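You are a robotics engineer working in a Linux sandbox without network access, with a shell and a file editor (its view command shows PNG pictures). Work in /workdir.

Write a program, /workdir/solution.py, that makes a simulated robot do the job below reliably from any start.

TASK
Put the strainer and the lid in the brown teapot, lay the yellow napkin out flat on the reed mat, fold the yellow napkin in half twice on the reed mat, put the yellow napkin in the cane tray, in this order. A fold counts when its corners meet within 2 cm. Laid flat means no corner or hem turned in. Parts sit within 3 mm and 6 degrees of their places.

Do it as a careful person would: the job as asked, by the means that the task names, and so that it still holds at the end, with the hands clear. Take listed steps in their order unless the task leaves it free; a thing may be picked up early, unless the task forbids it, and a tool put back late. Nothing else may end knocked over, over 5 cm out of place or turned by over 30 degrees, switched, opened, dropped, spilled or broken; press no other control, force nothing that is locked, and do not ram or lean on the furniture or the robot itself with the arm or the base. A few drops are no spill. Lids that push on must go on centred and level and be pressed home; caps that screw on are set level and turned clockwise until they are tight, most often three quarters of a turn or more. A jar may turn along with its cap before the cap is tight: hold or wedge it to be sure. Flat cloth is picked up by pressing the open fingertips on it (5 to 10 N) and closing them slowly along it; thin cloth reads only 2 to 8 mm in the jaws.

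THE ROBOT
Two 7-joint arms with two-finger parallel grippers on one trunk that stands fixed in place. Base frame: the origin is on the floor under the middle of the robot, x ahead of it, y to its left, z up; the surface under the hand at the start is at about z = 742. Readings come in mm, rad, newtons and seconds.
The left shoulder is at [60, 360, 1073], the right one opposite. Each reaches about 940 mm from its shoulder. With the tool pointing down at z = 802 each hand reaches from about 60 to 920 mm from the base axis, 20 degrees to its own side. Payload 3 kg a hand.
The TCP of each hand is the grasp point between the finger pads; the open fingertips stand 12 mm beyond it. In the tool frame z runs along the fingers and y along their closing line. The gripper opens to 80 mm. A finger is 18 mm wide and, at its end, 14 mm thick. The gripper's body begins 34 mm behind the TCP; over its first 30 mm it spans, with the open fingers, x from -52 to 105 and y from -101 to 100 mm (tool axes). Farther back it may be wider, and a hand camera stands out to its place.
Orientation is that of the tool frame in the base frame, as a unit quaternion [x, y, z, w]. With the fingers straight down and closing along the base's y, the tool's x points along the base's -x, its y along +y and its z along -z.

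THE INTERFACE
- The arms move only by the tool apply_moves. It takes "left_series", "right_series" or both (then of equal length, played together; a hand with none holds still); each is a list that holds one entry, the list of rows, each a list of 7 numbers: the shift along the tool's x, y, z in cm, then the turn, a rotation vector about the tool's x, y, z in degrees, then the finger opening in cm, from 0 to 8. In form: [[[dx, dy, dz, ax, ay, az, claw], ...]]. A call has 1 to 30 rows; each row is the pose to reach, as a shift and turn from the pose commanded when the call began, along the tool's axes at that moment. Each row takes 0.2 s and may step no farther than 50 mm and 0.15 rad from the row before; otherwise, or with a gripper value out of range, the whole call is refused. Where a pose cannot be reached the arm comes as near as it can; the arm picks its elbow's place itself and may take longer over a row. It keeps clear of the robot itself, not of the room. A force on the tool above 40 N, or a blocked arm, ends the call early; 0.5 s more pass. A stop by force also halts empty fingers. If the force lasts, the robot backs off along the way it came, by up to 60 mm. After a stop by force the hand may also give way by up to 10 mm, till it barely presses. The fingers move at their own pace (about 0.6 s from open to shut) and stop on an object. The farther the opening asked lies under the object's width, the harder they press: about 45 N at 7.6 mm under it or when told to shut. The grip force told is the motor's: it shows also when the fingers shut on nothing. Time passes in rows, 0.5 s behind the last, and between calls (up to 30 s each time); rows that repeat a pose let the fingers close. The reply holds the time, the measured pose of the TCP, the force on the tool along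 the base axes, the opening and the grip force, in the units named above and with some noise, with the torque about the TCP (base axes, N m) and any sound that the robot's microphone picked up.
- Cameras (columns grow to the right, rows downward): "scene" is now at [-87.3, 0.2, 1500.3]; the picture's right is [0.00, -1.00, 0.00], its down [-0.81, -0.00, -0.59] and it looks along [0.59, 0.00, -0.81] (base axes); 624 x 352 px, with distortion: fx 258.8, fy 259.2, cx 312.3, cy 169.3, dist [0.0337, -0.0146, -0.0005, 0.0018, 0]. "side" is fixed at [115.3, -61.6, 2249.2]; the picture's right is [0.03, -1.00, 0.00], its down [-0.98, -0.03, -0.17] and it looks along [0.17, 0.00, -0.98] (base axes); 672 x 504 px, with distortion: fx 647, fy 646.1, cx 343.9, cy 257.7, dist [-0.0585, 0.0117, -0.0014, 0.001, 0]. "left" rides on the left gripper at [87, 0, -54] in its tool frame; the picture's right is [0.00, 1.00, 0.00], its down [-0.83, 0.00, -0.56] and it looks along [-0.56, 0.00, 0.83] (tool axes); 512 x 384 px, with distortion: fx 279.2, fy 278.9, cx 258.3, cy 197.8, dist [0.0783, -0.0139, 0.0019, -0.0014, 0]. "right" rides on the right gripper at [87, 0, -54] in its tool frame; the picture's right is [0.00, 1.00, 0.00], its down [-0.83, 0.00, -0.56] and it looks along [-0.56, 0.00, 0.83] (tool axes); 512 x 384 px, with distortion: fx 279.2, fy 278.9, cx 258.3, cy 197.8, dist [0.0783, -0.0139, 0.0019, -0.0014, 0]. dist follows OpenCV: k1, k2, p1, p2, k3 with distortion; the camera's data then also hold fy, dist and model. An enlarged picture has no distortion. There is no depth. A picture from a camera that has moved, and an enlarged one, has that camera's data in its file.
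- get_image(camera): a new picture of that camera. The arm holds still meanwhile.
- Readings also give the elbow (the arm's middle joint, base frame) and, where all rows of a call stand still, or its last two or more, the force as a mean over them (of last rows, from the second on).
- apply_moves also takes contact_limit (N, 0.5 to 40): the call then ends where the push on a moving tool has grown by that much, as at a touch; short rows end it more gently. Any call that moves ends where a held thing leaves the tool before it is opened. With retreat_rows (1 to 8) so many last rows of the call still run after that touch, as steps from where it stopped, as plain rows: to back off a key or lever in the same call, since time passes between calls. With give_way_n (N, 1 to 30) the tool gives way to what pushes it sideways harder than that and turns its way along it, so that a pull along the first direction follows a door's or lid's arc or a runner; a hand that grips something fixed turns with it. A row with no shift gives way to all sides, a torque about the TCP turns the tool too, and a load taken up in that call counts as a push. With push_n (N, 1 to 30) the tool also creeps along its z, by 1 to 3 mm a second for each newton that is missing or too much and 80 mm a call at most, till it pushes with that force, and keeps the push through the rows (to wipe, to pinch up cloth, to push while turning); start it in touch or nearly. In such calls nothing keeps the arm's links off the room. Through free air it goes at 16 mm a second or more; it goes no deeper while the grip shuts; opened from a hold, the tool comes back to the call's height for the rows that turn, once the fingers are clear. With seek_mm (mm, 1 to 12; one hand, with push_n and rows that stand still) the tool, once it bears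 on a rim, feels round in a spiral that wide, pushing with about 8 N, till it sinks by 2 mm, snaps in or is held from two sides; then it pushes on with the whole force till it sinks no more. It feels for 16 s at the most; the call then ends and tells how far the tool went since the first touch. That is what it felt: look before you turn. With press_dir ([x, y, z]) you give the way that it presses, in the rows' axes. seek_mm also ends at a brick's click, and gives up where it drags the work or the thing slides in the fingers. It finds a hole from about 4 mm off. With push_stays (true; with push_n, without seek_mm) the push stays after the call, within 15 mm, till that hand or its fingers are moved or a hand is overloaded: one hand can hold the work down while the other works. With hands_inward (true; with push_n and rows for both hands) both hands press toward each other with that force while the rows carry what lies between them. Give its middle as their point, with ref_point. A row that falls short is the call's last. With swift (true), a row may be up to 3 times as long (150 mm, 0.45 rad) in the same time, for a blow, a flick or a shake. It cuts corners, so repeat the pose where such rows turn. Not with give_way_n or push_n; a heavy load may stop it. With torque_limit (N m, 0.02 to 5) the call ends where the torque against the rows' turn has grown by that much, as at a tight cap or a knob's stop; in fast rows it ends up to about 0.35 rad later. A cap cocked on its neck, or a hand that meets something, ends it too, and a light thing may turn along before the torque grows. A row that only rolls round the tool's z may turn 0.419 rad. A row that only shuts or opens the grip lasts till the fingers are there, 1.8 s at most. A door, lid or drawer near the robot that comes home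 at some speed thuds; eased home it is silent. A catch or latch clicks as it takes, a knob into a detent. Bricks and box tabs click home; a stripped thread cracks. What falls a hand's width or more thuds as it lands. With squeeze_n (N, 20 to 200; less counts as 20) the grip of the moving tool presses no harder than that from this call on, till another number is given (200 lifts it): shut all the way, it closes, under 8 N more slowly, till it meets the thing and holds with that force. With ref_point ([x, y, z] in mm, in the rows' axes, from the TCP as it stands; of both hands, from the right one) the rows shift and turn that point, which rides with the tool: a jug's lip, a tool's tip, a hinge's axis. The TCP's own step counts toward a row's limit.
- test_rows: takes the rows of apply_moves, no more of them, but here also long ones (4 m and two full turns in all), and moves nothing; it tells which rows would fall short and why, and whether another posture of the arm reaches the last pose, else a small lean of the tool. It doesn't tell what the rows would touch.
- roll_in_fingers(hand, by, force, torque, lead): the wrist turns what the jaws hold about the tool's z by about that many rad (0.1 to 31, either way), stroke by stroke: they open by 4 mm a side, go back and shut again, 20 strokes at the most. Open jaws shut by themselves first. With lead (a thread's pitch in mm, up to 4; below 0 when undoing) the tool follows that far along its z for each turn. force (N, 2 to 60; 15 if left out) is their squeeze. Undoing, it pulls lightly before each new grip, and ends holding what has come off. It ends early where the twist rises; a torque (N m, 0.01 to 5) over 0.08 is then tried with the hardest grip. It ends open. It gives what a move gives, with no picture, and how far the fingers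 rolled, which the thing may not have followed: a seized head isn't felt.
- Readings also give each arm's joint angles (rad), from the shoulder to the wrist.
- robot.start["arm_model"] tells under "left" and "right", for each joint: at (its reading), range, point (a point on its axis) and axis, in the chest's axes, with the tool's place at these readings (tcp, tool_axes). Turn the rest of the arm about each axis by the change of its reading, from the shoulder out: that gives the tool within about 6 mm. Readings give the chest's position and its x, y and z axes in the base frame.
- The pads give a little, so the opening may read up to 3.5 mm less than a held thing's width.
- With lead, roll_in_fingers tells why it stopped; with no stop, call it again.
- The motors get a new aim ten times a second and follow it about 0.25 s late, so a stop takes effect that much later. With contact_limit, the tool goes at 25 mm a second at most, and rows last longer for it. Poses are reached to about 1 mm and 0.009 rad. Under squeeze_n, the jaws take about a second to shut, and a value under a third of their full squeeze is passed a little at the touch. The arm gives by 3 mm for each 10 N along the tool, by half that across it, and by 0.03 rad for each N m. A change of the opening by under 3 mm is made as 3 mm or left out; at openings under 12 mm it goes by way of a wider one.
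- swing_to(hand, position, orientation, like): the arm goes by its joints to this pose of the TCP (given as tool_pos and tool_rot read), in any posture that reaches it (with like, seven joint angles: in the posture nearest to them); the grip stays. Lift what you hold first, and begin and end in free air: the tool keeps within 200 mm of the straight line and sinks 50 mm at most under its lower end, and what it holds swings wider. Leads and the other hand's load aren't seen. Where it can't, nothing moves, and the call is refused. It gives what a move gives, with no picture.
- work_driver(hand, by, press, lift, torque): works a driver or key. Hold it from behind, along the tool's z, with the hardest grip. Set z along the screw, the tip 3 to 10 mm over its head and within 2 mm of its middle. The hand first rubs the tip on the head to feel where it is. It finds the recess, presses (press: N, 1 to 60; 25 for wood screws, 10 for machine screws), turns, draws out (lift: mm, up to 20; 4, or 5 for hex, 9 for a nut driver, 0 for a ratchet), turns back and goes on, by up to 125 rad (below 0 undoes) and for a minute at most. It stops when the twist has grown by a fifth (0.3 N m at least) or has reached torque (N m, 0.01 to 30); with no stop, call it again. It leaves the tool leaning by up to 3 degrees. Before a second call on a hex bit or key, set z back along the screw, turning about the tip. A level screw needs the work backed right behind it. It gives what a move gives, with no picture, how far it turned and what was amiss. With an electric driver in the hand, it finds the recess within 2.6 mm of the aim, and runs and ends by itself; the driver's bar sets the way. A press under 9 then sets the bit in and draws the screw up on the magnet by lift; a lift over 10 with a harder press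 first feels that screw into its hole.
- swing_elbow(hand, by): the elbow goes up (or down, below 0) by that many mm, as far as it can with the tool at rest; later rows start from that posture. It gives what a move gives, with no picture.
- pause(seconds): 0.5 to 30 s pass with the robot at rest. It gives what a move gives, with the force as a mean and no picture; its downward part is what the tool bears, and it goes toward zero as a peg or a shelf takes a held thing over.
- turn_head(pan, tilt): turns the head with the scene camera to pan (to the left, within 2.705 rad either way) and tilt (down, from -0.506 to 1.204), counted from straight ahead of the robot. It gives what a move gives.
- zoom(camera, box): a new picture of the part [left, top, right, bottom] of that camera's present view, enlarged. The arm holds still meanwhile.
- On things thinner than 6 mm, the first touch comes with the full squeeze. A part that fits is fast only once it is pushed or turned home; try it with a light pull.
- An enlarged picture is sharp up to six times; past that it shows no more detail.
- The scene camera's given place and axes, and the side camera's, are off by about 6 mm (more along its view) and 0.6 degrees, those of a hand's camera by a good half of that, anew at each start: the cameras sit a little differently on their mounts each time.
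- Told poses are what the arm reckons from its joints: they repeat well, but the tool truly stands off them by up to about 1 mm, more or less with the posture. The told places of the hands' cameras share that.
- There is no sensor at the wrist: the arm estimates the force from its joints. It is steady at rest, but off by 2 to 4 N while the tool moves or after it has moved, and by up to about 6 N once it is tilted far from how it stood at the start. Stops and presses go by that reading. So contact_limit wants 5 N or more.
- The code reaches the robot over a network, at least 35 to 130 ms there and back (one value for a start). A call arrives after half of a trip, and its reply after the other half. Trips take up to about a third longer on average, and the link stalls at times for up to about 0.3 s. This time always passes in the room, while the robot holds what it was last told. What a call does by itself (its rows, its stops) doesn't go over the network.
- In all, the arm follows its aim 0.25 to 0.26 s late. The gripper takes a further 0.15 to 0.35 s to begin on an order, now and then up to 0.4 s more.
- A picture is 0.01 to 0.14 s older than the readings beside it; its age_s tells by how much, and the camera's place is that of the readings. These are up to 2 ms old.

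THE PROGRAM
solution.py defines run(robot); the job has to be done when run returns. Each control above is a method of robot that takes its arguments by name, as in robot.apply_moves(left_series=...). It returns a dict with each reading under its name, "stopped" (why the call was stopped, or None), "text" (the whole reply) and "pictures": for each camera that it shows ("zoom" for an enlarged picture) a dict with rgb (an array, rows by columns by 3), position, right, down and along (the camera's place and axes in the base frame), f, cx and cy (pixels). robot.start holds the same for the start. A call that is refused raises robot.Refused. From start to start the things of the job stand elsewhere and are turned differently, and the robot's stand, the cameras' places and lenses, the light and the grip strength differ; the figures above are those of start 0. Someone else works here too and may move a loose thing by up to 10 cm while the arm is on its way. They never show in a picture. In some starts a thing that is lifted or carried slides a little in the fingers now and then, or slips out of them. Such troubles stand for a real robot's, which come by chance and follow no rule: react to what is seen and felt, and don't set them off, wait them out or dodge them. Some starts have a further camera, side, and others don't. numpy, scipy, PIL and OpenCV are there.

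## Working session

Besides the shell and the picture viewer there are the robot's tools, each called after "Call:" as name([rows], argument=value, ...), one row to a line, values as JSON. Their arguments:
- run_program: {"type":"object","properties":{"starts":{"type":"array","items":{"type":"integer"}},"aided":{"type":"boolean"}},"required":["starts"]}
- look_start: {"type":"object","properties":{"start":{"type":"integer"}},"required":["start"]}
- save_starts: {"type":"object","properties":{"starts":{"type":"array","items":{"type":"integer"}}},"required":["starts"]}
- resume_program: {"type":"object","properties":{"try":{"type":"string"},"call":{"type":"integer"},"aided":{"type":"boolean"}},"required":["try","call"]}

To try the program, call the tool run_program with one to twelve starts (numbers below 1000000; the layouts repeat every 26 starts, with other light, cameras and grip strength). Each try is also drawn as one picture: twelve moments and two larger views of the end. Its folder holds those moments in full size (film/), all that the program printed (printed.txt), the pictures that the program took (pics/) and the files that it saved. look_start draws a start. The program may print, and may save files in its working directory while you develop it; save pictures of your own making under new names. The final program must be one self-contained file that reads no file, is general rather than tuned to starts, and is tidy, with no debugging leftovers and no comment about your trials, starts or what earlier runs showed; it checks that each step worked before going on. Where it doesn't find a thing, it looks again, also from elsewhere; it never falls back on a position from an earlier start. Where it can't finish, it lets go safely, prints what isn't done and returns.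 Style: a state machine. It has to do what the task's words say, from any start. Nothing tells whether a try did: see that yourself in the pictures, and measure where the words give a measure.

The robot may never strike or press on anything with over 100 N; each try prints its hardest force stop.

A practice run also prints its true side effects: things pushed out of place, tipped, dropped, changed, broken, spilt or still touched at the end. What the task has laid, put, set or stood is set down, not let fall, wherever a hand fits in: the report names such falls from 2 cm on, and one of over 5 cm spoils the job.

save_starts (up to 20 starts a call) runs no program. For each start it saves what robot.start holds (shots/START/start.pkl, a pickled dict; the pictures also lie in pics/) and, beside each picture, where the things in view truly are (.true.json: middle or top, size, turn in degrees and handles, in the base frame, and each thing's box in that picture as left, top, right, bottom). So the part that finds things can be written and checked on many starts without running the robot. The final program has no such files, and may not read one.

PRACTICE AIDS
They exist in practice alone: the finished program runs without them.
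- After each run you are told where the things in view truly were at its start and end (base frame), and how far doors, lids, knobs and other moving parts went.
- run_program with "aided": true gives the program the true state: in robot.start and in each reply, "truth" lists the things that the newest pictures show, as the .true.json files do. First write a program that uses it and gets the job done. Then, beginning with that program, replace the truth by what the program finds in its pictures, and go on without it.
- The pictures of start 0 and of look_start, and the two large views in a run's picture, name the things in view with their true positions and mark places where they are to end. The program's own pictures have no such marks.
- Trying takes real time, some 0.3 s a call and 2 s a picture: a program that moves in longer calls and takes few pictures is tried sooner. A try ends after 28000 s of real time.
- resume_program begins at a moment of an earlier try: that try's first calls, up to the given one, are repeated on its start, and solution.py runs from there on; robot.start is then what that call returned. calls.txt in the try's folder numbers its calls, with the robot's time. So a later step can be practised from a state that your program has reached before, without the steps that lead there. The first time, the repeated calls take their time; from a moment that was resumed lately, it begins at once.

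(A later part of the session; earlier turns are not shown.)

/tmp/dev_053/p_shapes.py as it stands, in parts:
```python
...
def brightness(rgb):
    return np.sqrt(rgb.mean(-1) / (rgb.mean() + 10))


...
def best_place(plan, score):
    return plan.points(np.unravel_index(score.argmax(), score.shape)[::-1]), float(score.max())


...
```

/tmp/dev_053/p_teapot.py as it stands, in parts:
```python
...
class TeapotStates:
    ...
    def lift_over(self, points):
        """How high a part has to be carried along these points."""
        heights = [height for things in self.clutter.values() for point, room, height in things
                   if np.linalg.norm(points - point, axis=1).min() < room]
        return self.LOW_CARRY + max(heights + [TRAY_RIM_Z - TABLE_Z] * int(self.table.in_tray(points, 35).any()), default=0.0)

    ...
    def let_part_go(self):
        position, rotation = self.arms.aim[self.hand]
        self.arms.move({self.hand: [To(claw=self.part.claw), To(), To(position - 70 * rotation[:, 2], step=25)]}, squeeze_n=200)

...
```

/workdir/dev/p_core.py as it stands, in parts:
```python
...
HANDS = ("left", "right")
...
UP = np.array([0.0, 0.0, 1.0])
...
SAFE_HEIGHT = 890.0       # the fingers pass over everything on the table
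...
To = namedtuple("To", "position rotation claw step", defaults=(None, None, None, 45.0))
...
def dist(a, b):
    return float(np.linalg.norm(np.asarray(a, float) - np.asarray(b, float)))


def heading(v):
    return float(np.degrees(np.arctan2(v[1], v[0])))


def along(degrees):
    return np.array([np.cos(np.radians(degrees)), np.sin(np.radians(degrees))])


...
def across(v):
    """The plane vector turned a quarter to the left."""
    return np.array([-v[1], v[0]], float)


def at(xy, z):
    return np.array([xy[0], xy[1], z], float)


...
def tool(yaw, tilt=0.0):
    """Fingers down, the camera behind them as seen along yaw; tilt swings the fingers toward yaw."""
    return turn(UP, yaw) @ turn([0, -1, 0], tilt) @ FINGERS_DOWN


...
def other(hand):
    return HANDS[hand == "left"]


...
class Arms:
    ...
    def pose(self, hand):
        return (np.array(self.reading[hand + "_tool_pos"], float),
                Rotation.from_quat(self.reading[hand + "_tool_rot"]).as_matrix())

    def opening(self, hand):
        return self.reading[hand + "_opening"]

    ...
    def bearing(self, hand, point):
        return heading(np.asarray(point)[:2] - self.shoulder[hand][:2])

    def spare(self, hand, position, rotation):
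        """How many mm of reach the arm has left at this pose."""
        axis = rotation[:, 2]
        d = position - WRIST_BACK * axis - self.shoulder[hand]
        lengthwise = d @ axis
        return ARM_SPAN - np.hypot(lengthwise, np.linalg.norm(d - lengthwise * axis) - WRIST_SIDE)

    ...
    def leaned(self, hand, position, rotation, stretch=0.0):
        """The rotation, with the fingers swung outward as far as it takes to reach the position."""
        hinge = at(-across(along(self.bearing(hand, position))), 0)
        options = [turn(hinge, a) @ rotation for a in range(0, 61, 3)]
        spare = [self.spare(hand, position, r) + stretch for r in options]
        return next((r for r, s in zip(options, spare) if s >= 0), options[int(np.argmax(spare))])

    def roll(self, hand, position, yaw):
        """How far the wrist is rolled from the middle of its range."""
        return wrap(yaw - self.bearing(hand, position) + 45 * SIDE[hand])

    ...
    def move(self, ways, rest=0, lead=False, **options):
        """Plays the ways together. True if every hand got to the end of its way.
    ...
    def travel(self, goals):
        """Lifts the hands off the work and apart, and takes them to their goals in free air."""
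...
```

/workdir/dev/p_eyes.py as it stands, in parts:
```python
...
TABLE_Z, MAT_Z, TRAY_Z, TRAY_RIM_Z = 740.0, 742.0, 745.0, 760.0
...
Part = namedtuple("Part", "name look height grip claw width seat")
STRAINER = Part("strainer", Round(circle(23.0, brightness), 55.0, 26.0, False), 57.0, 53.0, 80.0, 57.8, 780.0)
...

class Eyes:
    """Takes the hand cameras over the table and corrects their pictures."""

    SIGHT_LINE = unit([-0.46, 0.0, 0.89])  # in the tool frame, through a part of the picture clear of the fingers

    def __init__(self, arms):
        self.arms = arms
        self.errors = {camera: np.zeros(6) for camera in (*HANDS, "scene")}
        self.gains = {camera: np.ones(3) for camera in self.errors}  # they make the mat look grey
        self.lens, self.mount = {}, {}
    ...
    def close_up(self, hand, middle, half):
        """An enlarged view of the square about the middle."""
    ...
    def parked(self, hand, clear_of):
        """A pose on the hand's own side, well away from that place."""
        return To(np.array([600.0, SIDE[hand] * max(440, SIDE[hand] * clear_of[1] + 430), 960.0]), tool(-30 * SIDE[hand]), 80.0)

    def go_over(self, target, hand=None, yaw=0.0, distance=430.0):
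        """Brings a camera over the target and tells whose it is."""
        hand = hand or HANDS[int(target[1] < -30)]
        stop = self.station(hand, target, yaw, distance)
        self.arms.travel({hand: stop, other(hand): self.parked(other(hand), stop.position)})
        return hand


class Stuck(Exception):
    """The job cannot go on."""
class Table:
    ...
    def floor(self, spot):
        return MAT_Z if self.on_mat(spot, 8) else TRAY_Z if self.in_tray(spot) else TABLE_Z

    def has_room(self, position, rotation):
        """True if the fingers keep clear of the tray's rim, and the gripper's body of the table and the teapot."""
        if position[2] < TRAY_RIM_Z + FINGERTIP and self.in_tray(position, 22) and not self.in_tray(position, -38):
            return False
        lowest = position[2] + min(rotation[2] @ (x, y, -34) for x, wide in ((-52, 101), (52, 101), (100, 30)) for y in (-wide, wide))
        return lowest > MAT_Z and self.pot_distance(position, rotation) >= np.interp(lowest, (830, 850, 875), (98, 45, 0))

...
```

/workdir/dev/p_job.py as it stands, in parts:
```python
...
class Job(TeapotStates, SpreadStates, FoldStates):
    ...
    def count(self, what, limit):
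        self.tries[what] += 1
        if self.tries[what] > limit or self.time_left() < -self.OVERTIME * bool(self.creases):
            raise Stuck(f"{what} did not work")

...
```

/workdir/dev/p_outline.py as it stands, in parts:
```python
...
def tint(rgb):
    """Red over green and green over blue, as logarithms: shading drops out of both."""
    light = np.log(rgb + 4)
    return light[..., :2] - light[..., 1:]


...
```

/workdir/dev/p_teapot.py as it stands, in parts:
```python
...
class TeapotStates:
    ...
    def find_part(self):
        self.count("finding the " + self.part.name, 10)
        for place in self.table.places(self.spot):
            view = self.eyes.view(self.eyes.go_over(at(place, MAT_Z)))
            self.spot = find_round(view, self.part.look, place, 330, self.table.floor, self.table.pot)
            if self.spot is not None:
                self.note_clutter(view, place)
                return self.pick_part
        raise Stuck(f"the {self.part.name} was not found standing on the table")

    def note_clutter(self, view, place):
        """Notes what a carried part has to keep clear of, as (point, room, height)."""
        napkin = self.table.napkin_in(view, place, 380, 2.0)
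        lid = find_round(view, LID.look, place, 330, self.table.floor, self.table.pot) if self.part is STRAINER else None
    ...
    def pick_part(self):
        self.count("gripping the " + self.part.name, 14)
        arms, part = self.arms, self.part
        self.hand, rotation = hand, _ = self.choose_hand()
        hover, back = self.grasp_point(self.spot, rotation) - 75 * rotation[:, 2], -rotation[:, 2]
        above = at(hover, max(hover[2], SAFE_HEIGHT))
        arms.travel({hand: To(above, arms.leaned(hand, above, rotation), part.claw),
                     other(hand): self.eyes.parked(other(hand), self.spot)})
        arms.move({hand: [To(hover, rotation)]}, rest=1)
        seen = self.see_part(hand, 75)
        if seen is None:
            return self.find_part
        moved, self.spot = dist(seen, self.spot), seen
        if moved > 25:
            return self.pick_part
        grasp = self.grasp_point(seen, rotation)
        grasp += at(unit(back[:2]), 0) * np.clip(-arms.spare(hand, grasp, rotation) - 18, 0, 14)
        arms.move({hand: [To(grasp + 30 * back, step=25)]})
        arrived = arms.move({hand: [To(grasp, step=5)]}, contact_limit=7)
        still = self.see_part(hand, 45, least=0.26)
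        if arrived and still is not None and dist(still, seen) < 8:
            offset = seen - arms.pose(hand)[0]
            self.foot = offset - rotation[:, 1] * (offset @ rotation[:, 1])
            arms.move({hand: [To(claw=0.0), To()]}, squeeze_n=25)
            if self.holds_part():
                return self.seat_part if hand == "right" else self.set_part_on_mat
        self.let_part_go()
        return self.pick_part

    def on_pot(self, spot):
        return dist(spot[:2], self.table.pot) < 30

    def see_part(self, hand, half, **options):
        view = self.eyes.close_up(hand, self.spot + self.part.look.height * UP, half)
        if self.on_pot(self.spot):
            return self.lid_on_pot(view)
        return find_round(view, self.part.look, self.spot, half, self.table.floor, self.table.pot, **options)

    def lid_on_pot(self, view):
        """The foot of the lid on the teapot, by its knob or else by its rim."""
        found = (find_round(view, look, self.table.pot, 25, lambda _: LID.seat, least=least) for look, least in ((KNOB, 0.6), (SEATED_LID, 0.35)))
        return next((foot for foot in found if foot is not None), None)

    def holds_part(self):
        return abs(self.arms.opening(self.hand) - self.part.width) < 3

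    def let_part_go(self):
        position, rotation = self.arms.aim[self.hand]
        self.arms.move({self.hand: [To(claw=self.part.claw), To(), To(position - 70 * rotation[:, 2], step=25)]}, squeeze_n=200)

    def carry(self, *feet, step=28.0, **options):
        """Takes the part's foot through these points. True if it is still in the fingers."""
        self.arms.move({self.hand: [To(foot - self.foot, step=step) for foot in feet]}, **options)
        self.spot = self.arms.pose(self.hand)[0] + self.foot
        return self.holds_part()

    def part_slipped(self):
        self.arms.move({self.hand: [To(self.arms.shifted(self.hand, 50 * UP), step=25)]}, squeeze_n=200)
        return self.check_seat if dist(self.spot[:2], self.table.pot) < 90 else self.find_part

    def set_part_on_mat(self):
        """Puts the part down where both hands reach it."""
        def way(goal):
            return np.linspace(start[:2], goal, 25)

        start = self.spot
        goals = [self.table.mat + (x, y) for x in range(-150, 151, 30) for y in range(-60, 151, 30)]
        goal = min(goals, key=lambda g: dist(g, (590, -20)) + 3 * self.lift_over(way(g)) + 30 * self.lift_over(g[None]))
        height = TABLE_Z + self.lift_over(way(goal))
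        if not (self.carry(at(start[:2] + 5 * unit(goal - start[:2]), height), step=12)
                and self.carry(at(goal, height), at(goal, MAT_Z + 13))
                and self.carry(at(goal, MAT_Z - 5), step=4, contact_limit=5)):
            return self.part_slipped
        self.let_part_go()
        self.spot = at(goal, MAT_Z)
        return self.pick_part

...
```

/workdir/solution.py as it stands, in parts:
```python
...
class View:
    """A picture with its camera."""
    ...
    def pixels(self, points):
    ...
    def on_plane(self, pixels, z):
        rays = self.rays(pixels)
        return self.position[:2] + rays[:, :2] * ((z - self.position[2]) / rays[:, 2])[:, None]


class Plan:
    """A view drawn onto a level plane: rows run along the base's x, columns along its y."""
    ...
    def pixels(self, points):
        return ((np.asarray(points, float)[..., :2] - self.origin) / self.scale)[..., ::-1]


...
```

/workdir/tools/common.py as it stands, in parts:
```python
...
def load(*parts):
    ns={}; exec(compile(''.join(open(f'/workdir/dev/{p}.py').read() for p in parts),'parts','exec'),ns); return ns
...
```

View /tmp/slip.png

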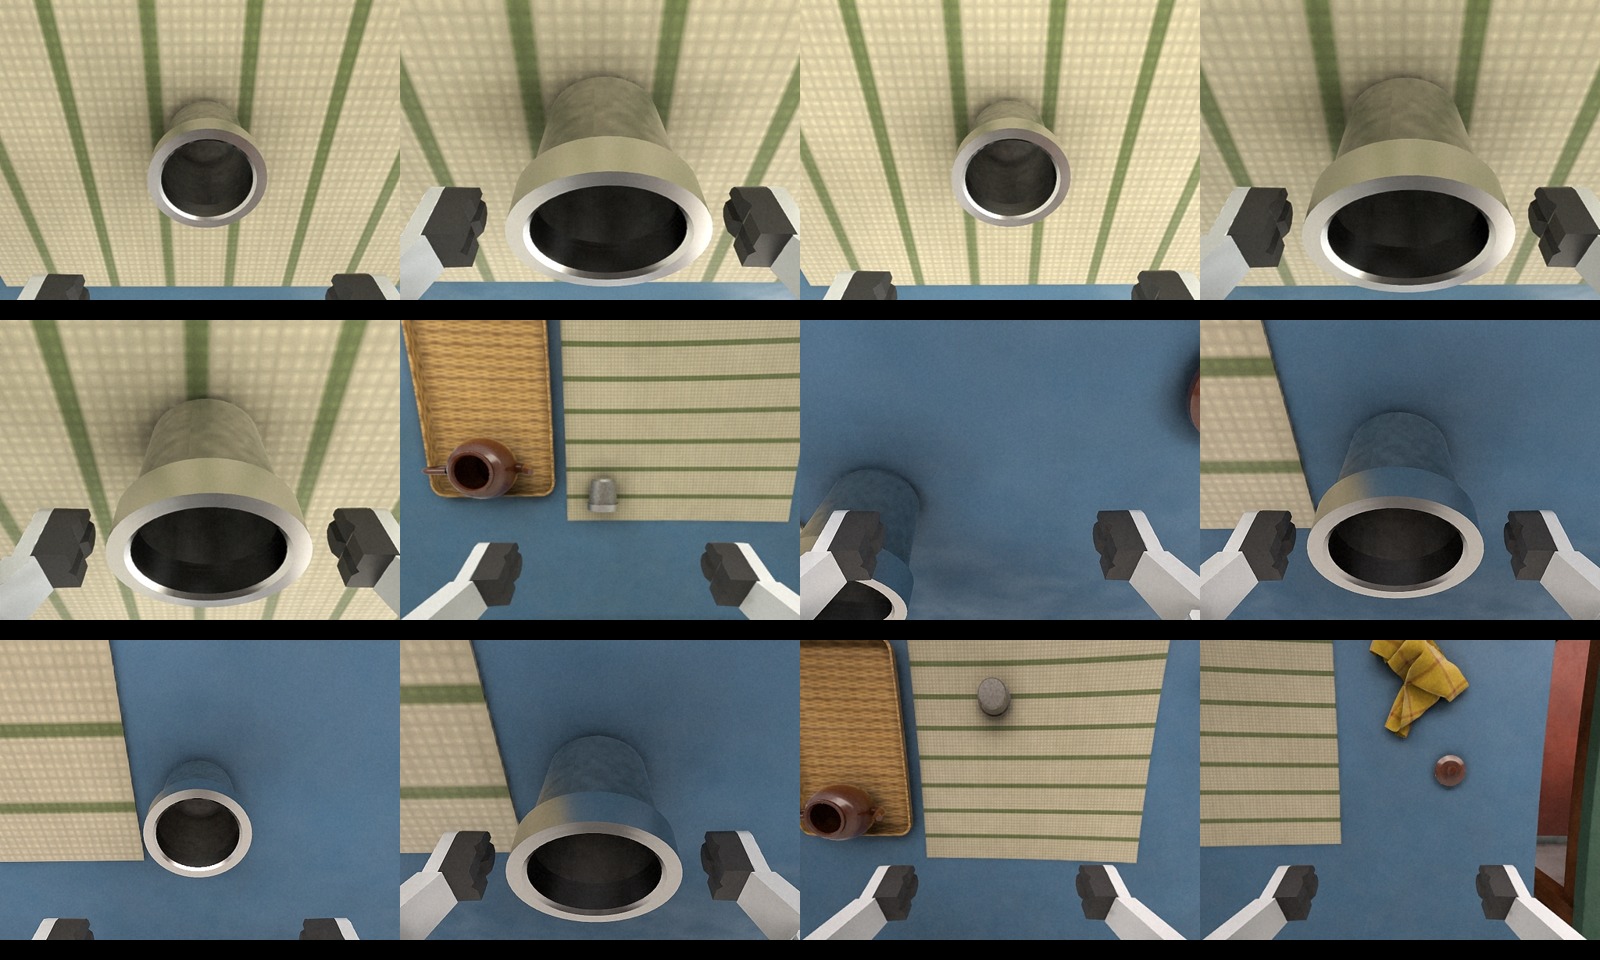

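```bash
cd /workdir; cat dev/p_shapes.py; sed -n 1,22p dev/p_eyes.py; sed -n 78,200p dev/p_eyes.py; cat tools/mk.sh; cat tools/sub.py
```

```text
# ---------------------------------------------------------------- seeing rigid things

# A level edge: points about its middle, their outward normals, and a shade that rises across it.
Shape = namedtuple("Shape", "points normals shade")


def blueness(rgb):
    return (rgb[..., 2] - rgb[..., 0]) / (rgb.mean() + 10)


def brightness(rgb):
    return np.sqrt(rgb.mean(-1) / (rgb.mean() + 10))


def darkness(rgb):
    return -3 * brightness(rgb)


def not_brown(rgb):
    light = np.log(rgb + 8)
    return 2 * (light[..., 1] - light[..., 0])


def circle(radius, shade):
    normals = along(np.arange(0, 360, 4.0)).T
    return Shape(radius * normals, normals, shade)


def rectangle(size, shade):
    normals = along(np.repeat([0, 90, 180, 270], 40)).T
    slide = np.tile(np.linspace(-0.85, 0.85, 40), 4)[:, None] * normals[:, ::-1]
    return Shape((normals + slide) * size / 2, normals, shade)


def turned(shape, yaw):
    rotation = turn(UP, yaw)[:2, :2]
    return Shape(shape.points @ rotation.T, shape.normals @ rotation.T, shape.shade)


def match(plan, shape):
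    """For each place in the plan, the share of the shape's edge that is seen when it is put there."""
    slope = np.array(np.gradient(cv2.GaussianBlur(shape.shade(plan.rgb), (0, 0), 1.0)))
    slope *= cv2.erode(plan.seen.astype(np.uint8), np.ones((5, 5))) / (np.linalg.norm(slope, axis=0) + 0.04)
    cells = np.round(shape.points / plan.scale).astype(int)
    half = np.abs(cells).max()
    kernels = np.zeros((2, 2 * half + 1, 2 * half + 1), np.float32)
    for kernel, part in zip(kernels, shape.normals.T):
        np.add.at(kernel, tuple((cells + half).T), part / len(cells))
    return sum(cv2.filter2D(s, -1, k, borderType=cv2.BORDER_CONSTANT) for s, k in zip(slope, kernels))


def best_place(plan, score):
    return plan.points(np.unravel_index(score.argmax(), score.shape)[::-1]), float(score.max())


def edge_pixels(view, shape, middle, reach):
    """Where the shade rises most within reach of each point of the shape: the pixels and whose they are."""
    steps = np.linspace(-reach, reach, 41)
    probes = middle[:2] + shape.points[:, None] + steps[:, None] * shape.normals[:, None]
    uv = view.pixels(np.dstack([probes, np.full(probes.shape[:2], middle[2])])).astype(np.float32)
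    rise = gaussian_filter1d(cv2.remap(shape.shade(view.rgb), uv[..., 0], uv[..., 1], cv2.INTER_LINEAR), 2.0, order=1)
    rise *= ((uv > 1) & (uv < view.size - 2)).all((1, 2))[:, None]
    top = rise.max(1)
    index = np.flatnonzero((top > 0.3 * np.percentile(top, 85)) & (top > 0) & (np.abs(rise.argmax(1) - 20) < 18))
    weight = np.maximum(rise[index] - 0.7 * top[index, None], 0) * (np.abs(np.arange(41) - rise[index].argmax(1)[:, None]) < 7)
    return (uv[index] * weight[..., None]).sum(1) / weight.sum(1)[:, None], index


def edge_misses(view, pixels, shape, index, middle):
    return ((view.on_plane(pixels, middle[2]) - middle[:2] - shape.points[index]) * shape.normals[index]).sum(1)


def fit_circle(view, shape, middle, give):
    """The circle's middle, its height free by about give mm, and the share of its edge that fits."""
    guess = middle = np.array(middle, float)
    for reach in (5.0, 2.5):
        pixels, index = edge_pixels(view, shape, middle, reach)
        if len(index) < 12:
            return middle, 0.0
        fit = least_squares(lambda m: np.r_[edge_misses(view, pixels, shape, index, m), (m[2] - guess[2]) / give],
                            middle, loss="cauchy", f_scale=0.5)
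        middle = fit.x
    return middle, float((np.abs(fit.fun[:-1]) < 0.8).sum() / len(shape.points))


def find_rectangle(view, shape, near, half, yaws):
    """The middle and yaw of the rectangle, and the share of its edge that is seen."""
    plan = Plan(view, near, half, near[2], 5.0)
    (middle, share), yaw = max(((best_place(plan, match(plan, turned(shape, yaw))), yaw) for yaw in yaws),
                               key=lambda found: found[0][1])
    return at(middle, near[2]), yaw, share


def calibrate(views, shape, middle, yaw):
    """Fits the mat's place and the mounting errors of both hand cameras to the mat's edges in all views."""
    likely = np.r_[np.tile([2.5, 2.5, 4.5, 0.22, 0.22, 0.22], 2), np.full(3 * len(views), 0.6)]

    def mounts(x):
        return {"left": x[3:9], "right": x[9:15]}

    def corrected(x):
        return [view.remounted(mounts(x)[hand] + np.r_[sway, 0, 0, 0])
                for (hand, view), sway in zip(views, x[15:].reshape(-1, 3))]

    def misses(x):
        return np.concatenate([edge_misses(view, pixels, turned(shape, x[2]), index, at(x, middle[2])) / 1.5
                               for view, (pixels, index) in zip(corrected(x), edges) if len(index)])

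    x = np.r_[middle[:2], yaw, np.zeros(len(likely))]
    for reach in (22.0, 7.0):
        edges = [edge_pixels(view, turned(shape, x[2]), at(x, middle[2]), reach) for view in corrected(x)]
        x = least_squares(lambda v: np.r_[np.arctan(misses(v)), v[3:] / likely], x).x
    return x[:2], mounts(x), float(np.mean(np.abs(misses(x)) < 0.7))


# ---------------------------------------------------------------- the table and what stands on it

TABLE_Z, MAT_Z, TRAY_Z, TRAY_RIM_Z = 740.0, 742.0, 745.0, 760.0
MAT_HALF = 220.0
TRAY_SIZE = np.array([360.0, 220.0])
MAT = rectangle(np.full(2, 2 * MAT_HALF), blueness)
TRAY = rectangle(TRAY_SIZE, blueness)

# A round thing shows an edge this high over its foot, and is brown or not at the probe's radius.
Round = namedtuple("Round", "edge height probe brown")
MOUTH = Round(circle(26.2, brightness), 77.0, 30.0, True)
SEATED_LID = Round(circle(30.3, darkness), 9.0, 21.0, True)
KNOB = Round(circle(6.0, not_brown), 33.0, 14.0, True)
# A part is gripped this high over its foot, from this opening to this width; seated, its foot is at this z.
Part = namedtuple("Part", "name look height grip claw width seat")
STRAINER = Part("strainer", Round(circle(23.0, brightness), 55.0, 26.0, False), 57.0, 53.0, 80.0, 57.8, 780.0)
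LID = Part("lid", Round(circle(30.3, not_brown), 9.0, 21.0, True), 33.0, 30.5, 50.0, 17.0, 830.0)


def find_round(view, thing, near, half, floor, apart_from=None, least=0.45):

    def parked(self, hand, clear_of):
        """A pose on the hand's own side, well away from that place."""
        return To(np.array([600.0, SIDE[hand] * max(440, SIDE[hand] * clear_of[1] + 430), 960.0]), tool(-30 * SIDE[hand]), 80.0)

    def go_over(self, target, hand=None, yaw=0.0, distance=430.0):
        """Brings a camera over the target and tells whose it is."""
        hand = hand or HANDS[int(target[1] < -30)]
        stop = self.station(hand, target, yaw, distance)
        self.arms.travel({hand: stop, other(hand): self.parked(other(hand), stop.position)})
        return hand


class Stuck(Exception):
    """The job cannot go on."""


class Table:
    """Where the mat, the tray and the teapot are."""

    def __init__(self, arms, eyes):
        self.arms, self.eyes = arms, eyes
        self.mat = self.tray = self.pot = None
        self.tray_yaw = 0.0

    def find_mat(self):
        """Finds the mat, and by its edges and its colour sets the hand cameras right."""
        yaws = range(-12, 13, 3)
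        for pan, tilt in ((None, None), (0.0, 0.85), (-0.4, 0.75), (0.4, 0.75)):
            if pan is not None:
                self.arms.travel({h: self.eyes.parked(h, [0, 250 * SIDE[h]]) for h in HANDS})
                self.arms.call("turn_head", pan=pan, tilt=tilt)
            middle, _, share = find_rectangle(self.eyes.view("scene"), MAT, at([650, 0], MAT_Z), np.array([550, 750]), yaws)
            if share < 0.55:
                continue
            views = [(h, self.eyes.view(self.eyes.go_over(middle, h, yaw)))
                     for h, yaw in (("right", 0), ("right", 90), ("left", -90), ("left", 0))]
            middle, yaw, _ = find_rectangle(views[0][1], MAT, middle, 320, yaws)
            self.mat, errors, share = calibrate(views, MAT, middle, yaw)
            if share > 0.8:
                self.eyes.errors.update(errors)
                for hand, view in views:
                    plan = Plan(view, self.mat, 200, MAT_Z, 4.0)
                    red, yellow = np.median(tint(plan.rgb[plan.seen]), 0)
                    self.eyes.gains[hand] = np.exp([-red, 0.0, yellow])
                return
        raise Stuck("the reed mat was not found")

    def find_tray(self):
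        """Finds the cane tray beside the mat, and the teapot by its mouth or by what is in it."""
        for shift, yaw in (((0, -350), 90), ((-30, -350), 0), ((-70, -480), 0)):
            near = at(self.mat + shift, TRAY_RIM_Z)
            view = self.eyes.view(self.eyes.go_over(near, "right", yaw))
            middle, self.tray_yaw, share = find_rectangle(view, TRAY, near, 330, range(-30, 31, 3))
            self.tray = middle[:2]
            pot = self.pot_in(view, self.tray, 300)
            self.pot = self.pot if pot is None else pot
            if share > 0.4 and self.pot is not None:
                return
        raise Stuck("the cane tray with the teapot was not found")

    def pot_in(self, view, near, half):
        for thing, z in ((STRAINER.look, STRAINER.seat), (MOUTH, TRAY_Z)):
            foot = find_round(view, thing, near, half, lambda _: z)
            if foot is not None:
                return foot[:2]
        return None

    def in_tray(self, points, margin=0.0):
        local = (np.asarray(points)[..., :2] - self.tray) @ turn(UP, self.tray_yaw)[:2, :2]
        return (np.abs(local) < TRAY_SIZE / 2 + margin).all(-1)

    def on_mat(self, points, margin=0.0):
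        return (np.abs(np.asarray(points)[..., :2] - self.mat) < MAT_HALF + margin).all(-1)

    def floor(self, spot):
        return MAT_Z if self.on_mat(spot, 8) else TRAY_Z if self.in_tray(spot) else TABLE_Z

    def has_room(self, position, rotation):
        """True if the fingers keep clear of the tray's rim, and the gripper's body of the table and the teapot."""
        if position[2] < TRAY_RIM_Z + FINGERTIP and self.in_tray(position, 22) and not self.in_tray(position, -38):
            return False
        lowest = position[2] + min(rotation[2] @ (x, y, -34) for x, wide in ((-52, 101), (52, 101), (100, 30)) for y in (-wide, wide))
        return lowest > MAT_Z and self.pot_distance(position, rotation) >= np.interp(lowest, (830, 850, 875), (98, 45, 0))

    def pot_distance(self, position, rotation):
        """From the gripper's body to the teapot's axis."""
        x, y, _ = (at(self.pot, position[2] + 34) - position) @ rotation
        return np.hypot(max(-52 - x, x - 105, 0), max(abs(y) - 101, 0))

    def places(self, first):
        """Where to look for a thing: where it was last, then all over the table."""
        shifts = ((70, 340), (0, 0), (0, -350), (250, 300), (-100, 430), (250, -100))
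        return ([] if first is None else [first[:2]]) + [self.mat + shift for shift in shifts]

    def napkin_in(self, view, near, half, scale=1.0):
        plan = Plan(view, near, half, self.floor(near) + 1, scale)
        return Outline(plan, self.in_tray(plan.grid, 12))
#!/bin/bash
# mk.sh            clean build;   mk.sh LIMIT [extra.py]   development build
cd /workdir/dev; cat p_head.py p_core.py p_shapes.py p_outline.py p_eyes.py p_teapot.py p_cloth.py p_fold.py p_job.py > ../solution.py
if [ -n "$1" ]; then cat d_trace.py >> ../solution.py; echo "LIMIT=$1" >> ../solution.py; fi
if [ -n "$2" ]; then cat $2 >> ../solution.py; fi
python3 -m py_compile ../solution.py && wc -l ../solution.py
def sub(p,*pairs):
    p=f'/workdir/dev/{p}.py'; s=open(p).read()
    for a,b in pairs:
        assert s.count(a)==1,(p,a,s.count(a)); s=s.replace(a,b)
    open(p,'w').write(s)
def between(p,a,b,new):
    f=f'/workdir/dev/{p}.py'; s=open(f).read(); i=s.index(a); j=s.index(b,i) if b else len(s); open(f,'w').write(s[:i]+new+s[j:])
```

```bash
cd /workdir; python3 - <<'E'
from PIL import Image
import json,numpy as np,glob,sys
sys.path.insert(0,'.')
import solution as S
W=Image.new('RGB',(5*300,3*300)); k=0
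for run,mid,first in (('088_start1049',(721,-218,769),93),('088_start1052',(465,11,770),59)):
    for f in sorted(glob.glob(f'runs/{run}/pics/*.png')):
        if int(f.split('/')[-1][:3])<first: continue
        j=json.load(open(f[:-3]+'json')); im=Image.open(f).convert('RGB')
        if k==0: print(j)
        j['rgb']=np.array(im); v=S.View(j); u=v.pixels(np.array(mid,float))
        if (u>10).all() and (u<v.size-10).all():
            print(k,f,u.round(),v.position.round())
            W.paste(im.crop((int(u[0]-40),int(u[1]-40),int(u[0]+40),int(u[1]+40))).resize((300,300),Image.BICUBIC),((k%5)*300,(k//5)*300)); k+=1
W.save('/tmp/lying.png')
E
ls shots | head -3; grep -h -A12 strainer shots/0/*/*scene.true.json 2>/dev/null | tr -d '\n ' | cut -c1-400; ls tools
```

```text
{'position': [604.7, -220.9, 1170.9], 'right': [-0.0013, 0.9999, 0.0127], 'down': [0.9846, -0.0009, 0.175], 'along': [0.175, 0.0127, -0.9845], 'f': 279.2, 'cx': 258.3, 'cy': 197.8, 'fy': 278.9, 'dist': [0.0783, -0.0139, 0.0019, -0.0014, 0], 'model': 'radial', 'age_s': 0.109}
0 runs/088_start1049/pics/093_right.png [257. 227.] [ 605. -221. 1171.]
1 runs/088_start1049/pics/098_right.png [158. 270.] [ 562.  -70. 1171.]
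2 runs/088_start1049/pics/100_right.png [395. 271.] [ 562. -420. 1172.]
3 runs/088_start1049/pics/107_right.png [224. 104.] [ 663. -207. 1143.]
4 runs/088_start1052/pics/059_left.png [250.  66.] [ 554.   44. 1169.]
5 runs/088_start1052/pics/064_left.png [207.  89.] [ 562.   79. 1172.]
6 runs/088_start1052/pics/066_right.png [471.  87.] [ 564. -271. 1173.]
0
1
10
{"time_s":0.0,"things":[{"name":"teapotstrainer","centre":[595.0,253.0,768.0],"size":[59.0,59.0,57.0],"yaw":-26.0,"tilt":0,"foot_top_z":[740.0,797.0],"box":[237,127,254,147]},{"name":"brownteapotlid","centre":[694.0,322.0,756.0],"size":[60.0,60.0,33.0],"yaw":-24.0,"tilt":0,"foot_top_z":[740.0,773.0],"box":[227,118,242,129]},{"name":"yellownapkin","centre":[403.0,375.0,759.0],"corners":[[407.0,470.
b.sh
big.py
closes.py
common.py
corn2.py
corners.py
cures.py
cz.py
drawn.py
ex.py
f2.py
f3.py
f4.py
f5.py
fake.py
fills.py
flaws.py
flawstat.py
folds.py
hand.py
layers.py
lifts.py
mk.sh
mont.py
naps.py
ov2.py
overview.py
pk.py
pk2.py
pk3.py
pk4.py
pk5.py
plans.py
preflat.py
presses.py
probe.py
quaderr.py
reach.py
rows.py
seq.py
smoke.py
snaps.py
spread.py
stages.py
strip.py
sub.py
tagged.py
trials.py
unf.py
```

View /tmp/lying.png

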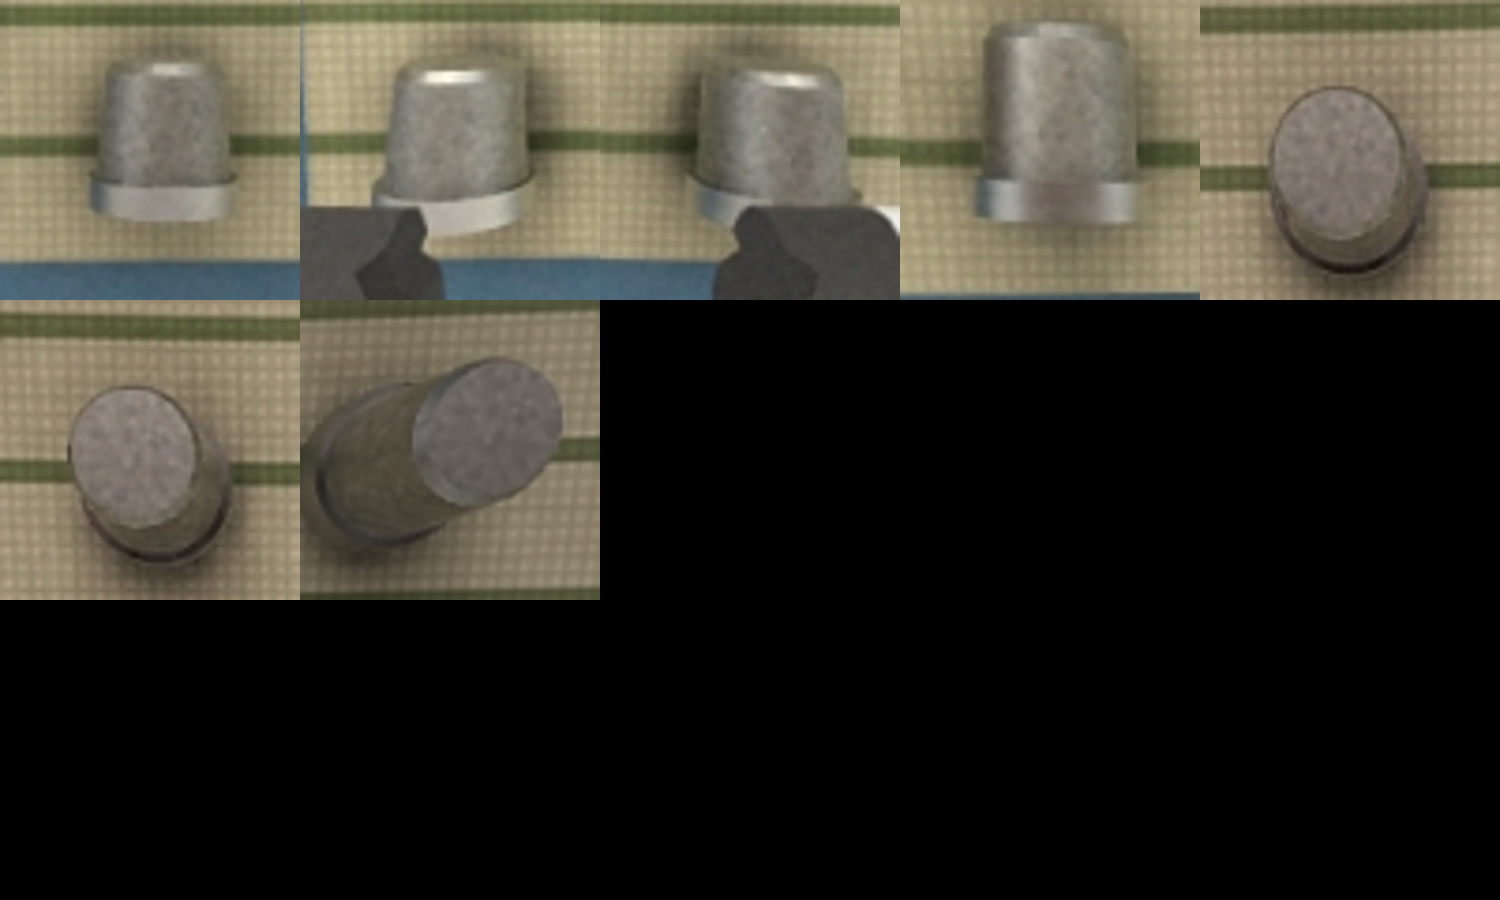

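```bash
cd /workdir; grep -n "def tint" -A6 dev/p_outline.py; cat > /tmp/fall.py <<'E'
from PIL import Image
import json,numpy as np,glob,sys,cv2
sys.path.insert(0,'/workdir')
import solution as S
def load(f,mat):
    j=json.load(open(f[:-3]+'json')); j['rgb']=np.array(Image.open(f).convert('RGB')); return j
cases=[('088_start1049',n,(721,-218,769)) for n in ('093_right','098_right','107_right')]+[('088_start1052',n,(465,11,770)) for n in ('059_left','064_left','066_right')]
gain={}
for run,n in (('088_start1049','003_right'),('088_start1052','003_right'),('088_start1052','011_left')):
    v=S.View(load(f'runs/{run}/pics/{n}.png',0)); c=v.on_plane(np.array([[256,150.]]),742)[0]
    p=S.Plan(v,c,120,742,4.0); r,y=np.median(S.tint(p.rgb[p.seen]),0); gain[run,n[4:]]=np.exp([-r,0,y]); print(run,n,r,y)
views=[(S.View(load(f'runs/{run}/pics/{n}.png',0),gain[run,n[4:]]),np.array(m,float)) for run,n,m in cases]
if __name__=='__main__':
    rows=[]
    for v,m in views:
        p=S.Plan(v,m,75,742+45,0.6); t=S.tint(cv2.GaussianBlur(p.rgb,(0,0),2))
        print(np.median(t[115:135,115:135].reshape(-1,2),0).round(2))
        g=lambda a:np.dstack([np.clip(a*400+128,0,255)]*3)
        rows.append(np.vstack([np.clip(p.rgb,0,255),g(t[...,0]),g(t[...,1])]))
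    Image.fromarray(np.hstack(rows).astype(np.uint8)).save('/tmp/f.png')
    v=views[0][0]
    for name,pt in (('table',(800,-200,740)),('tray',(500,-420,745))):
        p=S.Plan(v,pt,15,pt[2],1.0); print(name,np.median(S.tint(p.rgb).reshape(-1,2),0))
E
python3 /tmp/fall.py
```

```text
12:def tint(rgb):
13-    """Red over green and green over blue, as logarithms: shading drops out of both."""
14-    light = np.log(rgb + 4)
15-    return light[..., :2] - light[..., 1:]
16-
17-
18-def disc(radius):
088_start1049 003_right 0.059647083 0.220788
088_start1052 003_right 0.07419348 0.19489503
088_start1052 011_left 0.08653021 0.19626236
[-0.01 -0.12]
[-0.02 -0.13]
[-0.   -0.12]
[ 0.   -0.12]
[-0.   -0.13]
[-0.01 -0.14]
table [-0.3336215  -0.35107708]
tray [0.17976332 0.2794659 ]
```

View /tmp/f.png

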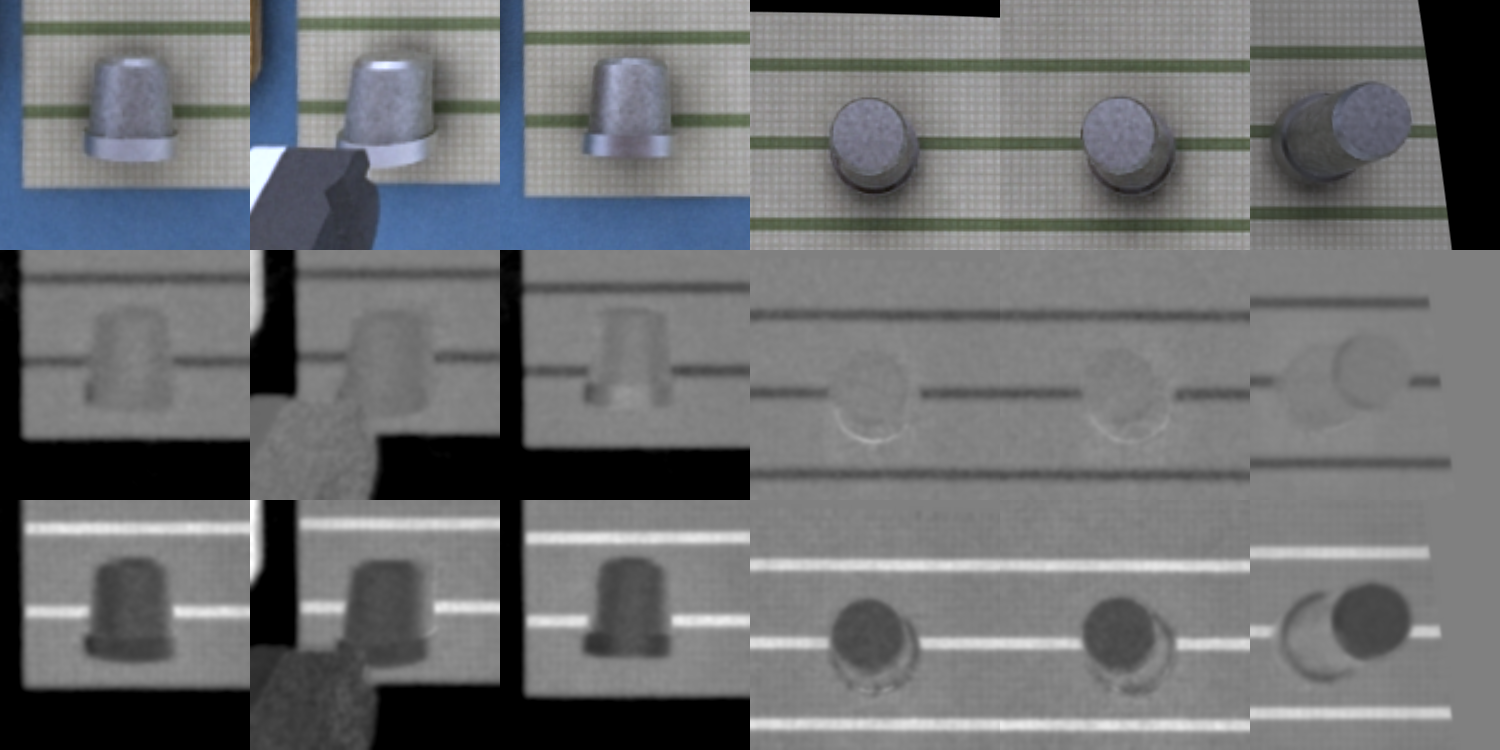

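```bash
cd /workdir; cp -r dev dev_bak_u2b; python3 - <<'E'
import sys
sys.path.insert(0,'tools'); from sub import *
sub('p_eyes',('''class Eyes:
''','''def find_fallen(view, near, half, floor):
    """The middle of a strainer that stands on its rim or lies on its side, and the way from its base to its rim; or None."""
    scale = max(half / 130, 1.0)
    offsets = np.stack(np.meshgrid(*[np.arange(-(45 // scale), 45 // scale + 1) * scale] * 2, indexing="ij"), -1)
    on_rim = [(-UP, np.linalg.norm(offsets, axis=-1) < 23.5)]
    on_side = [(at(way, 0), np.abs(offsets @ across(way)) < np.interp(offsets @ way, (-30, 16, 17, 30), (19, 23, 28, 28), 0, 0))
               for way in along(np.arange(0, 360, 6.0)).T]
    found, best = None, 0.78
    for height, outlines in ((STRAINER.height, on_rim), (36.0, on_side)):
        plan = Plan(view, near, half + 45, floor(near) + height, scale)
        rgb = cv2.GaussianBlur(plan.rgb, (0, 0), 1.5 / scale)
        steel = np.exp(-((tint(rgb) - STEEL_TINT) ** 2).sum(-1) / 0.01) * (plan.seen & (brightness(rgb) > 0.6))
        for way, outline in outlines:
            score = cv2.matchTemplate((steel > 0.45).astype(np.float32), outline.astype(np.float32), cv2.TM_CCOEFF_NORMED)
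            spot, share = best_place(plan, np.pad(score, len(outline) // 2))
            if share > best:
                found, best = (at(spot, floor(spot) + STRAINER.height / 2), way), share
    return found


class Eyes:
'''),('''LID = Part("lid"''','''STEEL_TINT = np.array([0.0, -0.125])  # where the mat looks grey
LID = Part("lid"'''))
sub('p_teapot',
('''        self.count("finding the " + self.part.name, 10)''','''        self.count("finding the " + self.part.name, 24)'''),
('''                return self.pick_part
        raise Stuck(f"the {self.part.name} was not found standing on the table")''','''                return self.pick_part
            fallen = find_fallen(view, place, 300, self.table.floor) if self.part is STRAINER else None
            if fallen is not None:
                self.spot = fallen[0]
                return self.turn_strainer_up
        raise Stuck(f"the {self.part.name} was not found on the table")'''),
('''self.count("gripping the " + self.part.name, 14)''','''self.count("gripping the " + self.part.name, 24)'''),
('''                return self.seat_part if hand == "right" else self.set_part_on_mat
        self.let_part_go()
        return self.pick_part
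''','''                return self.seat_part if hand == "right" else self.set_part_on_mat
        upside_down = part is STRAINER and 42 < arms.opening(hand) < 52
        self.let_part_go()
        return self.turn_strainer_up if upside_down else self.pick_part

    def grip_across(self, grasp, way):
        """The hand, yaw and tilt that take a fallen strainer across its axis, leaning as far toward its rim as they can."""
        arms = self.arms
        for tilt, hand in product(range(24, -43, -6), sorted(HANDS, key=lambda h: dist(grasp, arms.shoulder[h]))):
            yaw = arms.bearing(hand, grasp) - 180 if way[2] else heading(-way)
            if (arms.spare(hand, grasp, tool(yaw, tilt)) > 0 and abs(arms.roll(hand, grasp, yaw)) < 155
                    and self.table.has_room(grasp, tool(yaw, tilt))):
                return hand, yaw, tilt
        raise Stuck("the fallen strainer is out of reach")

    def turn_strainer_up(self):
        """Takes a fallen strainer to the mat and turns it a quarter: from its rim onto its side, or from there onto its base."""
        self.count("standing the strainer up", 10)
        arms, eyes = self.arms, self.eyes
        fallen = find_fallen(eyes.close_up(eyes.go_over(self.spot, distance=300), self.spot, 100), self.spot, 50, self.table.floor)
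        if fallen is None:
            return self.find_part
        middle, way = fallen
        grasp = middle + way * (-10 if way[2] else 22)
        self.hand, yaw, tilt = hand, _, _ = self.grip_across(grasp, way)
        rotation, back = tool(yaw, tilt), -tool(yaw, tilt)[:, 2]
        above = at(grasp + 75 * back, SAFE_HEIGHT)
        arms.travel({hand: To(above, arms.leaned(hand, above, rotation), 80.0), other(hand): eyes.parked(other(hand), grasp)})
        if (arms.move({hand: [To(grasp + 75 * back, rotation), To(grasp + 45 * back, step=25)]})
                and arms.move({hand: [To(grasp, step=5)]}, contact_limit=7)):
            arms.move({hand: [To(claw=0.0), To()]}, squeeze_n=25)
        if 42 < arms.opening(hand) < 62:
            goal, lift = self.place_on_mat(middle)
            yaw, height = arms.bearing(hand, goal) - 180, grasp[2] + lift
            arms.move({hand: [To(at(grasp, height), step=12), To(at(goal, height), step=28), To(rotation=tool(yaw, tilt))]})
            if arms.opening(hand) > 42 and tilt >= 12:
                arms.move({hand: [To(at(goal, MAT_Z + 66), tool(yaw, tilt - 20)), To(rotation=tool(yaw, -56))]})
            if arms.opening(hand) > 42:
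                arms.move({hand: [To(at(goal, MAT_Z + 25), step=4)]}, contact_limit=5)
        self.spot = arms.pose(hand)[0]
        self.let_part_go()
        return self.find_part
'''),
('''    def set_part_on_mat(self):
        """Puts the part down where both hands reach it."""
        def way(goal):
            return np.linspace(start[:2], goal, 25)

        start = self.spot
        goals = [self.table.mat + (x, y) for x in range(-150, 151, 30) for y in range(-60, 151, 30)]
        goal = min(goals, key=lambda g: dist(g, (590, -20)) + 3 * self.lift_over(way(g)) + 30 * self.lift_over(g[None]))
        height = TABLE_Z + self.lift_over(way(goal))
''','''    def place_on_mat(self, start):
        """A free place on the mat that both hands reach, and how high a part has to be carried on the way there."""
        def lift(goal):
            return self.lift_over(np.linspace(start[:2], goal, 25))

        goals = [self.table.mat + (x, y) for x in range(-150, 151, 30) for y in range(-60, 151, 30)]
        goal = min(goals, key=lambda g: dist(g, (590, -20)) + 3 * lift(g) + 30 * self.lift_over(g[None]))
        return goal, lift(goal)

    def set_part_on_mat(self):
        start = self.spot
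        goal, lift = self.place_on_mat(start)
        height = TABLE_Z + lift
'''))
E
tools/mk.sh; cat > /tmp/t2.py <<'E'
exec(open('/tmp/fall.py').read().split("if __name__")[0])
import time
fl=lambda _:742.
S_match=cv2.matchTemplate
top=[0]
def spy(*a):
    r=S_match(*a); top.append(r.max()); return r
S.cv2.matchTemplate=spy
for v,m in views:
    for half in (300,50):
        del top[:]; t=time.time(); r=S.find_fallen(v,m+(20,-15,0),half,fl); print(m,half,r and (r[0].round(),r[1].round(2)),round(top[0],2),round(max(top[1:]),2),np.round(top[1:][(np.argmax(top[1:])+30)%60],2),round(time.time()-t,2))
print('negatives')
for run in sorted(glob.glob('runs/088_*')):
    g={}
    for n in ('003_right','011_left'):
        try: v=S.View(load(f'{run}/pics/{n}.png',0))
        except Exception: continue
        c=v.on_plane(np.array([[256,150.]]),742)[0]; p=S.Plan(v,c,120,742,4.0); r,y=np.median(S.tint(p.rgb[p.seen]),0); g[n[4:]]=np.exp([-r,0,y])
    out=[]
    for f in sorted(glob.glob(f'{run}/pics/0[0-4]*_[lr]*.png'))[2:9]:
        h=f.split('_')[-1][:-4]
        if h not in g: continue
        v=S.View(load(f,0),g[h]); c=v.on_plane(np.array([[256,150.]]),742)[0]; del top[:]
        r=S.find_fallen(v,c,300,fl); out.append(f"{f.split('/')[-1][:3]}:{max(top):.2f}"+(str(r[0].round()) if r else ''))
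    print(run[-4:],*out)
E
python3 /tmp/t2.py
```

```text
1901 ../solution.py
088_start1049 003_right 0.059647083 0.220788
088_start1052 003_right 0.07419348 0.19489503
088_start1052 011_left 0.08653021 0.19626236
[ 721. -218.  769.] 300 (array([ 714., -216.,  770.]), array([1., 0., 0.])) 0.71 0.89 0.82 0.11
[ 721. -218.  769.] 50 (array([ 714., -216.,  770.]), array([1., 0., 0.])) 0.71 0.9 0.82 0.03
[ 721. -218.  769.] 300 None 0.61 0.72 0.64 0.09
[ 721. -218.  769.] 50 None 0.61 0.74 0.64 0.03
[ 721. -218.  769.] 300 (array([ 712., -216.,  770.]), array([1., 0., 0.])) 0.75 0.93 0.85 0.09
[ 721. -218.  769.] 50 (array([ 712., -216.,  770.]), array([1., 0., 0.])) 0.74 0.92 0.86 0.03
[465.  11. 770.] 300 (array([475.,   9., 770.]), array([-0., -0., -1.])) 0.89 0.76 0.73 0.09
[465.  11. 770.] 50 (array([474.,  10., 770.]), array([-0., -0., -1.])) 0.89 0.77 0.75 0.03
[465.  11. 770.] 300 (array([472.,  11., 770.]), array([-0., -0., -1.])) 0.87 0.74 0.72 0.09
[465.  11. 770.] 50 (array([473.,  11., 770.]), array([-0., -0., -1.])) 0.89 0.74 0.71 0.03
[465.  11. 770.] 300 (array([465.,  -1., 770.]), array([-0., -0., -1.])) 0.86 0.7 0.65 0.09
[465.  11. 770.] 50 (array([465.,   0., 770.]), array([-0., -0., -1.])) 0.86 0.7 0.66 0.03
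negatives
1041 003:0.58 006:0.76 008:0.73 011:0.56 013:0.58 016:0.72 018:0.55
1043 003:0.59 006:0.73 008:0.78 011:0.55 013:0.60 016:0.73
1046 003:0.55 006:0.80[ 364. -125.  770.] 008:0.84[376.  11. 770.] 011:0.55 013:0.65 016:0.69
1047 003:0.54 006:0.68 008:0.63 011:0.53 013:0.75 016:0.67
1049 003:0.52 006:0.73 008:0.81[331.  27. 770.] 011:0.56 013:0.70 016:0.72 045:0.75
1051 003:0.55 006:0.80[ 365. -119.  770.] 008:0.86[371.  16. 770.] 011:0.53 013:0.63 016:0.71
1052 003:0.55 006:0.83[334. -21. 770.] 008:0.79[314.  99. 770.] 011:0.56 013:0.78 016:0.76 042:0.74
1053 003:0.53 006:0.73 008:0.52 011:0.52 013:0.62 016:0.66 047:0.65
1055 003:0.54 006:0.84[360. -53. 770.] 008:0.82[384. -31. 770.] 011:0.54 013:0.69 016:0.74 047:0.55
1057 003:0.52 006:0.79[ 363. -129.  770.] 008:0.86[352. -90. 770.] 011:0.48 013:0.65 016:0.68
1058 003:0.54 006:0.71 008:0.82[331.   8. 770.] 011:0.54 013:0.66 016:0.76
1059 003:0.54 006:0.76 008:0.74 011:0.58 013:0.59 016:0.75
```

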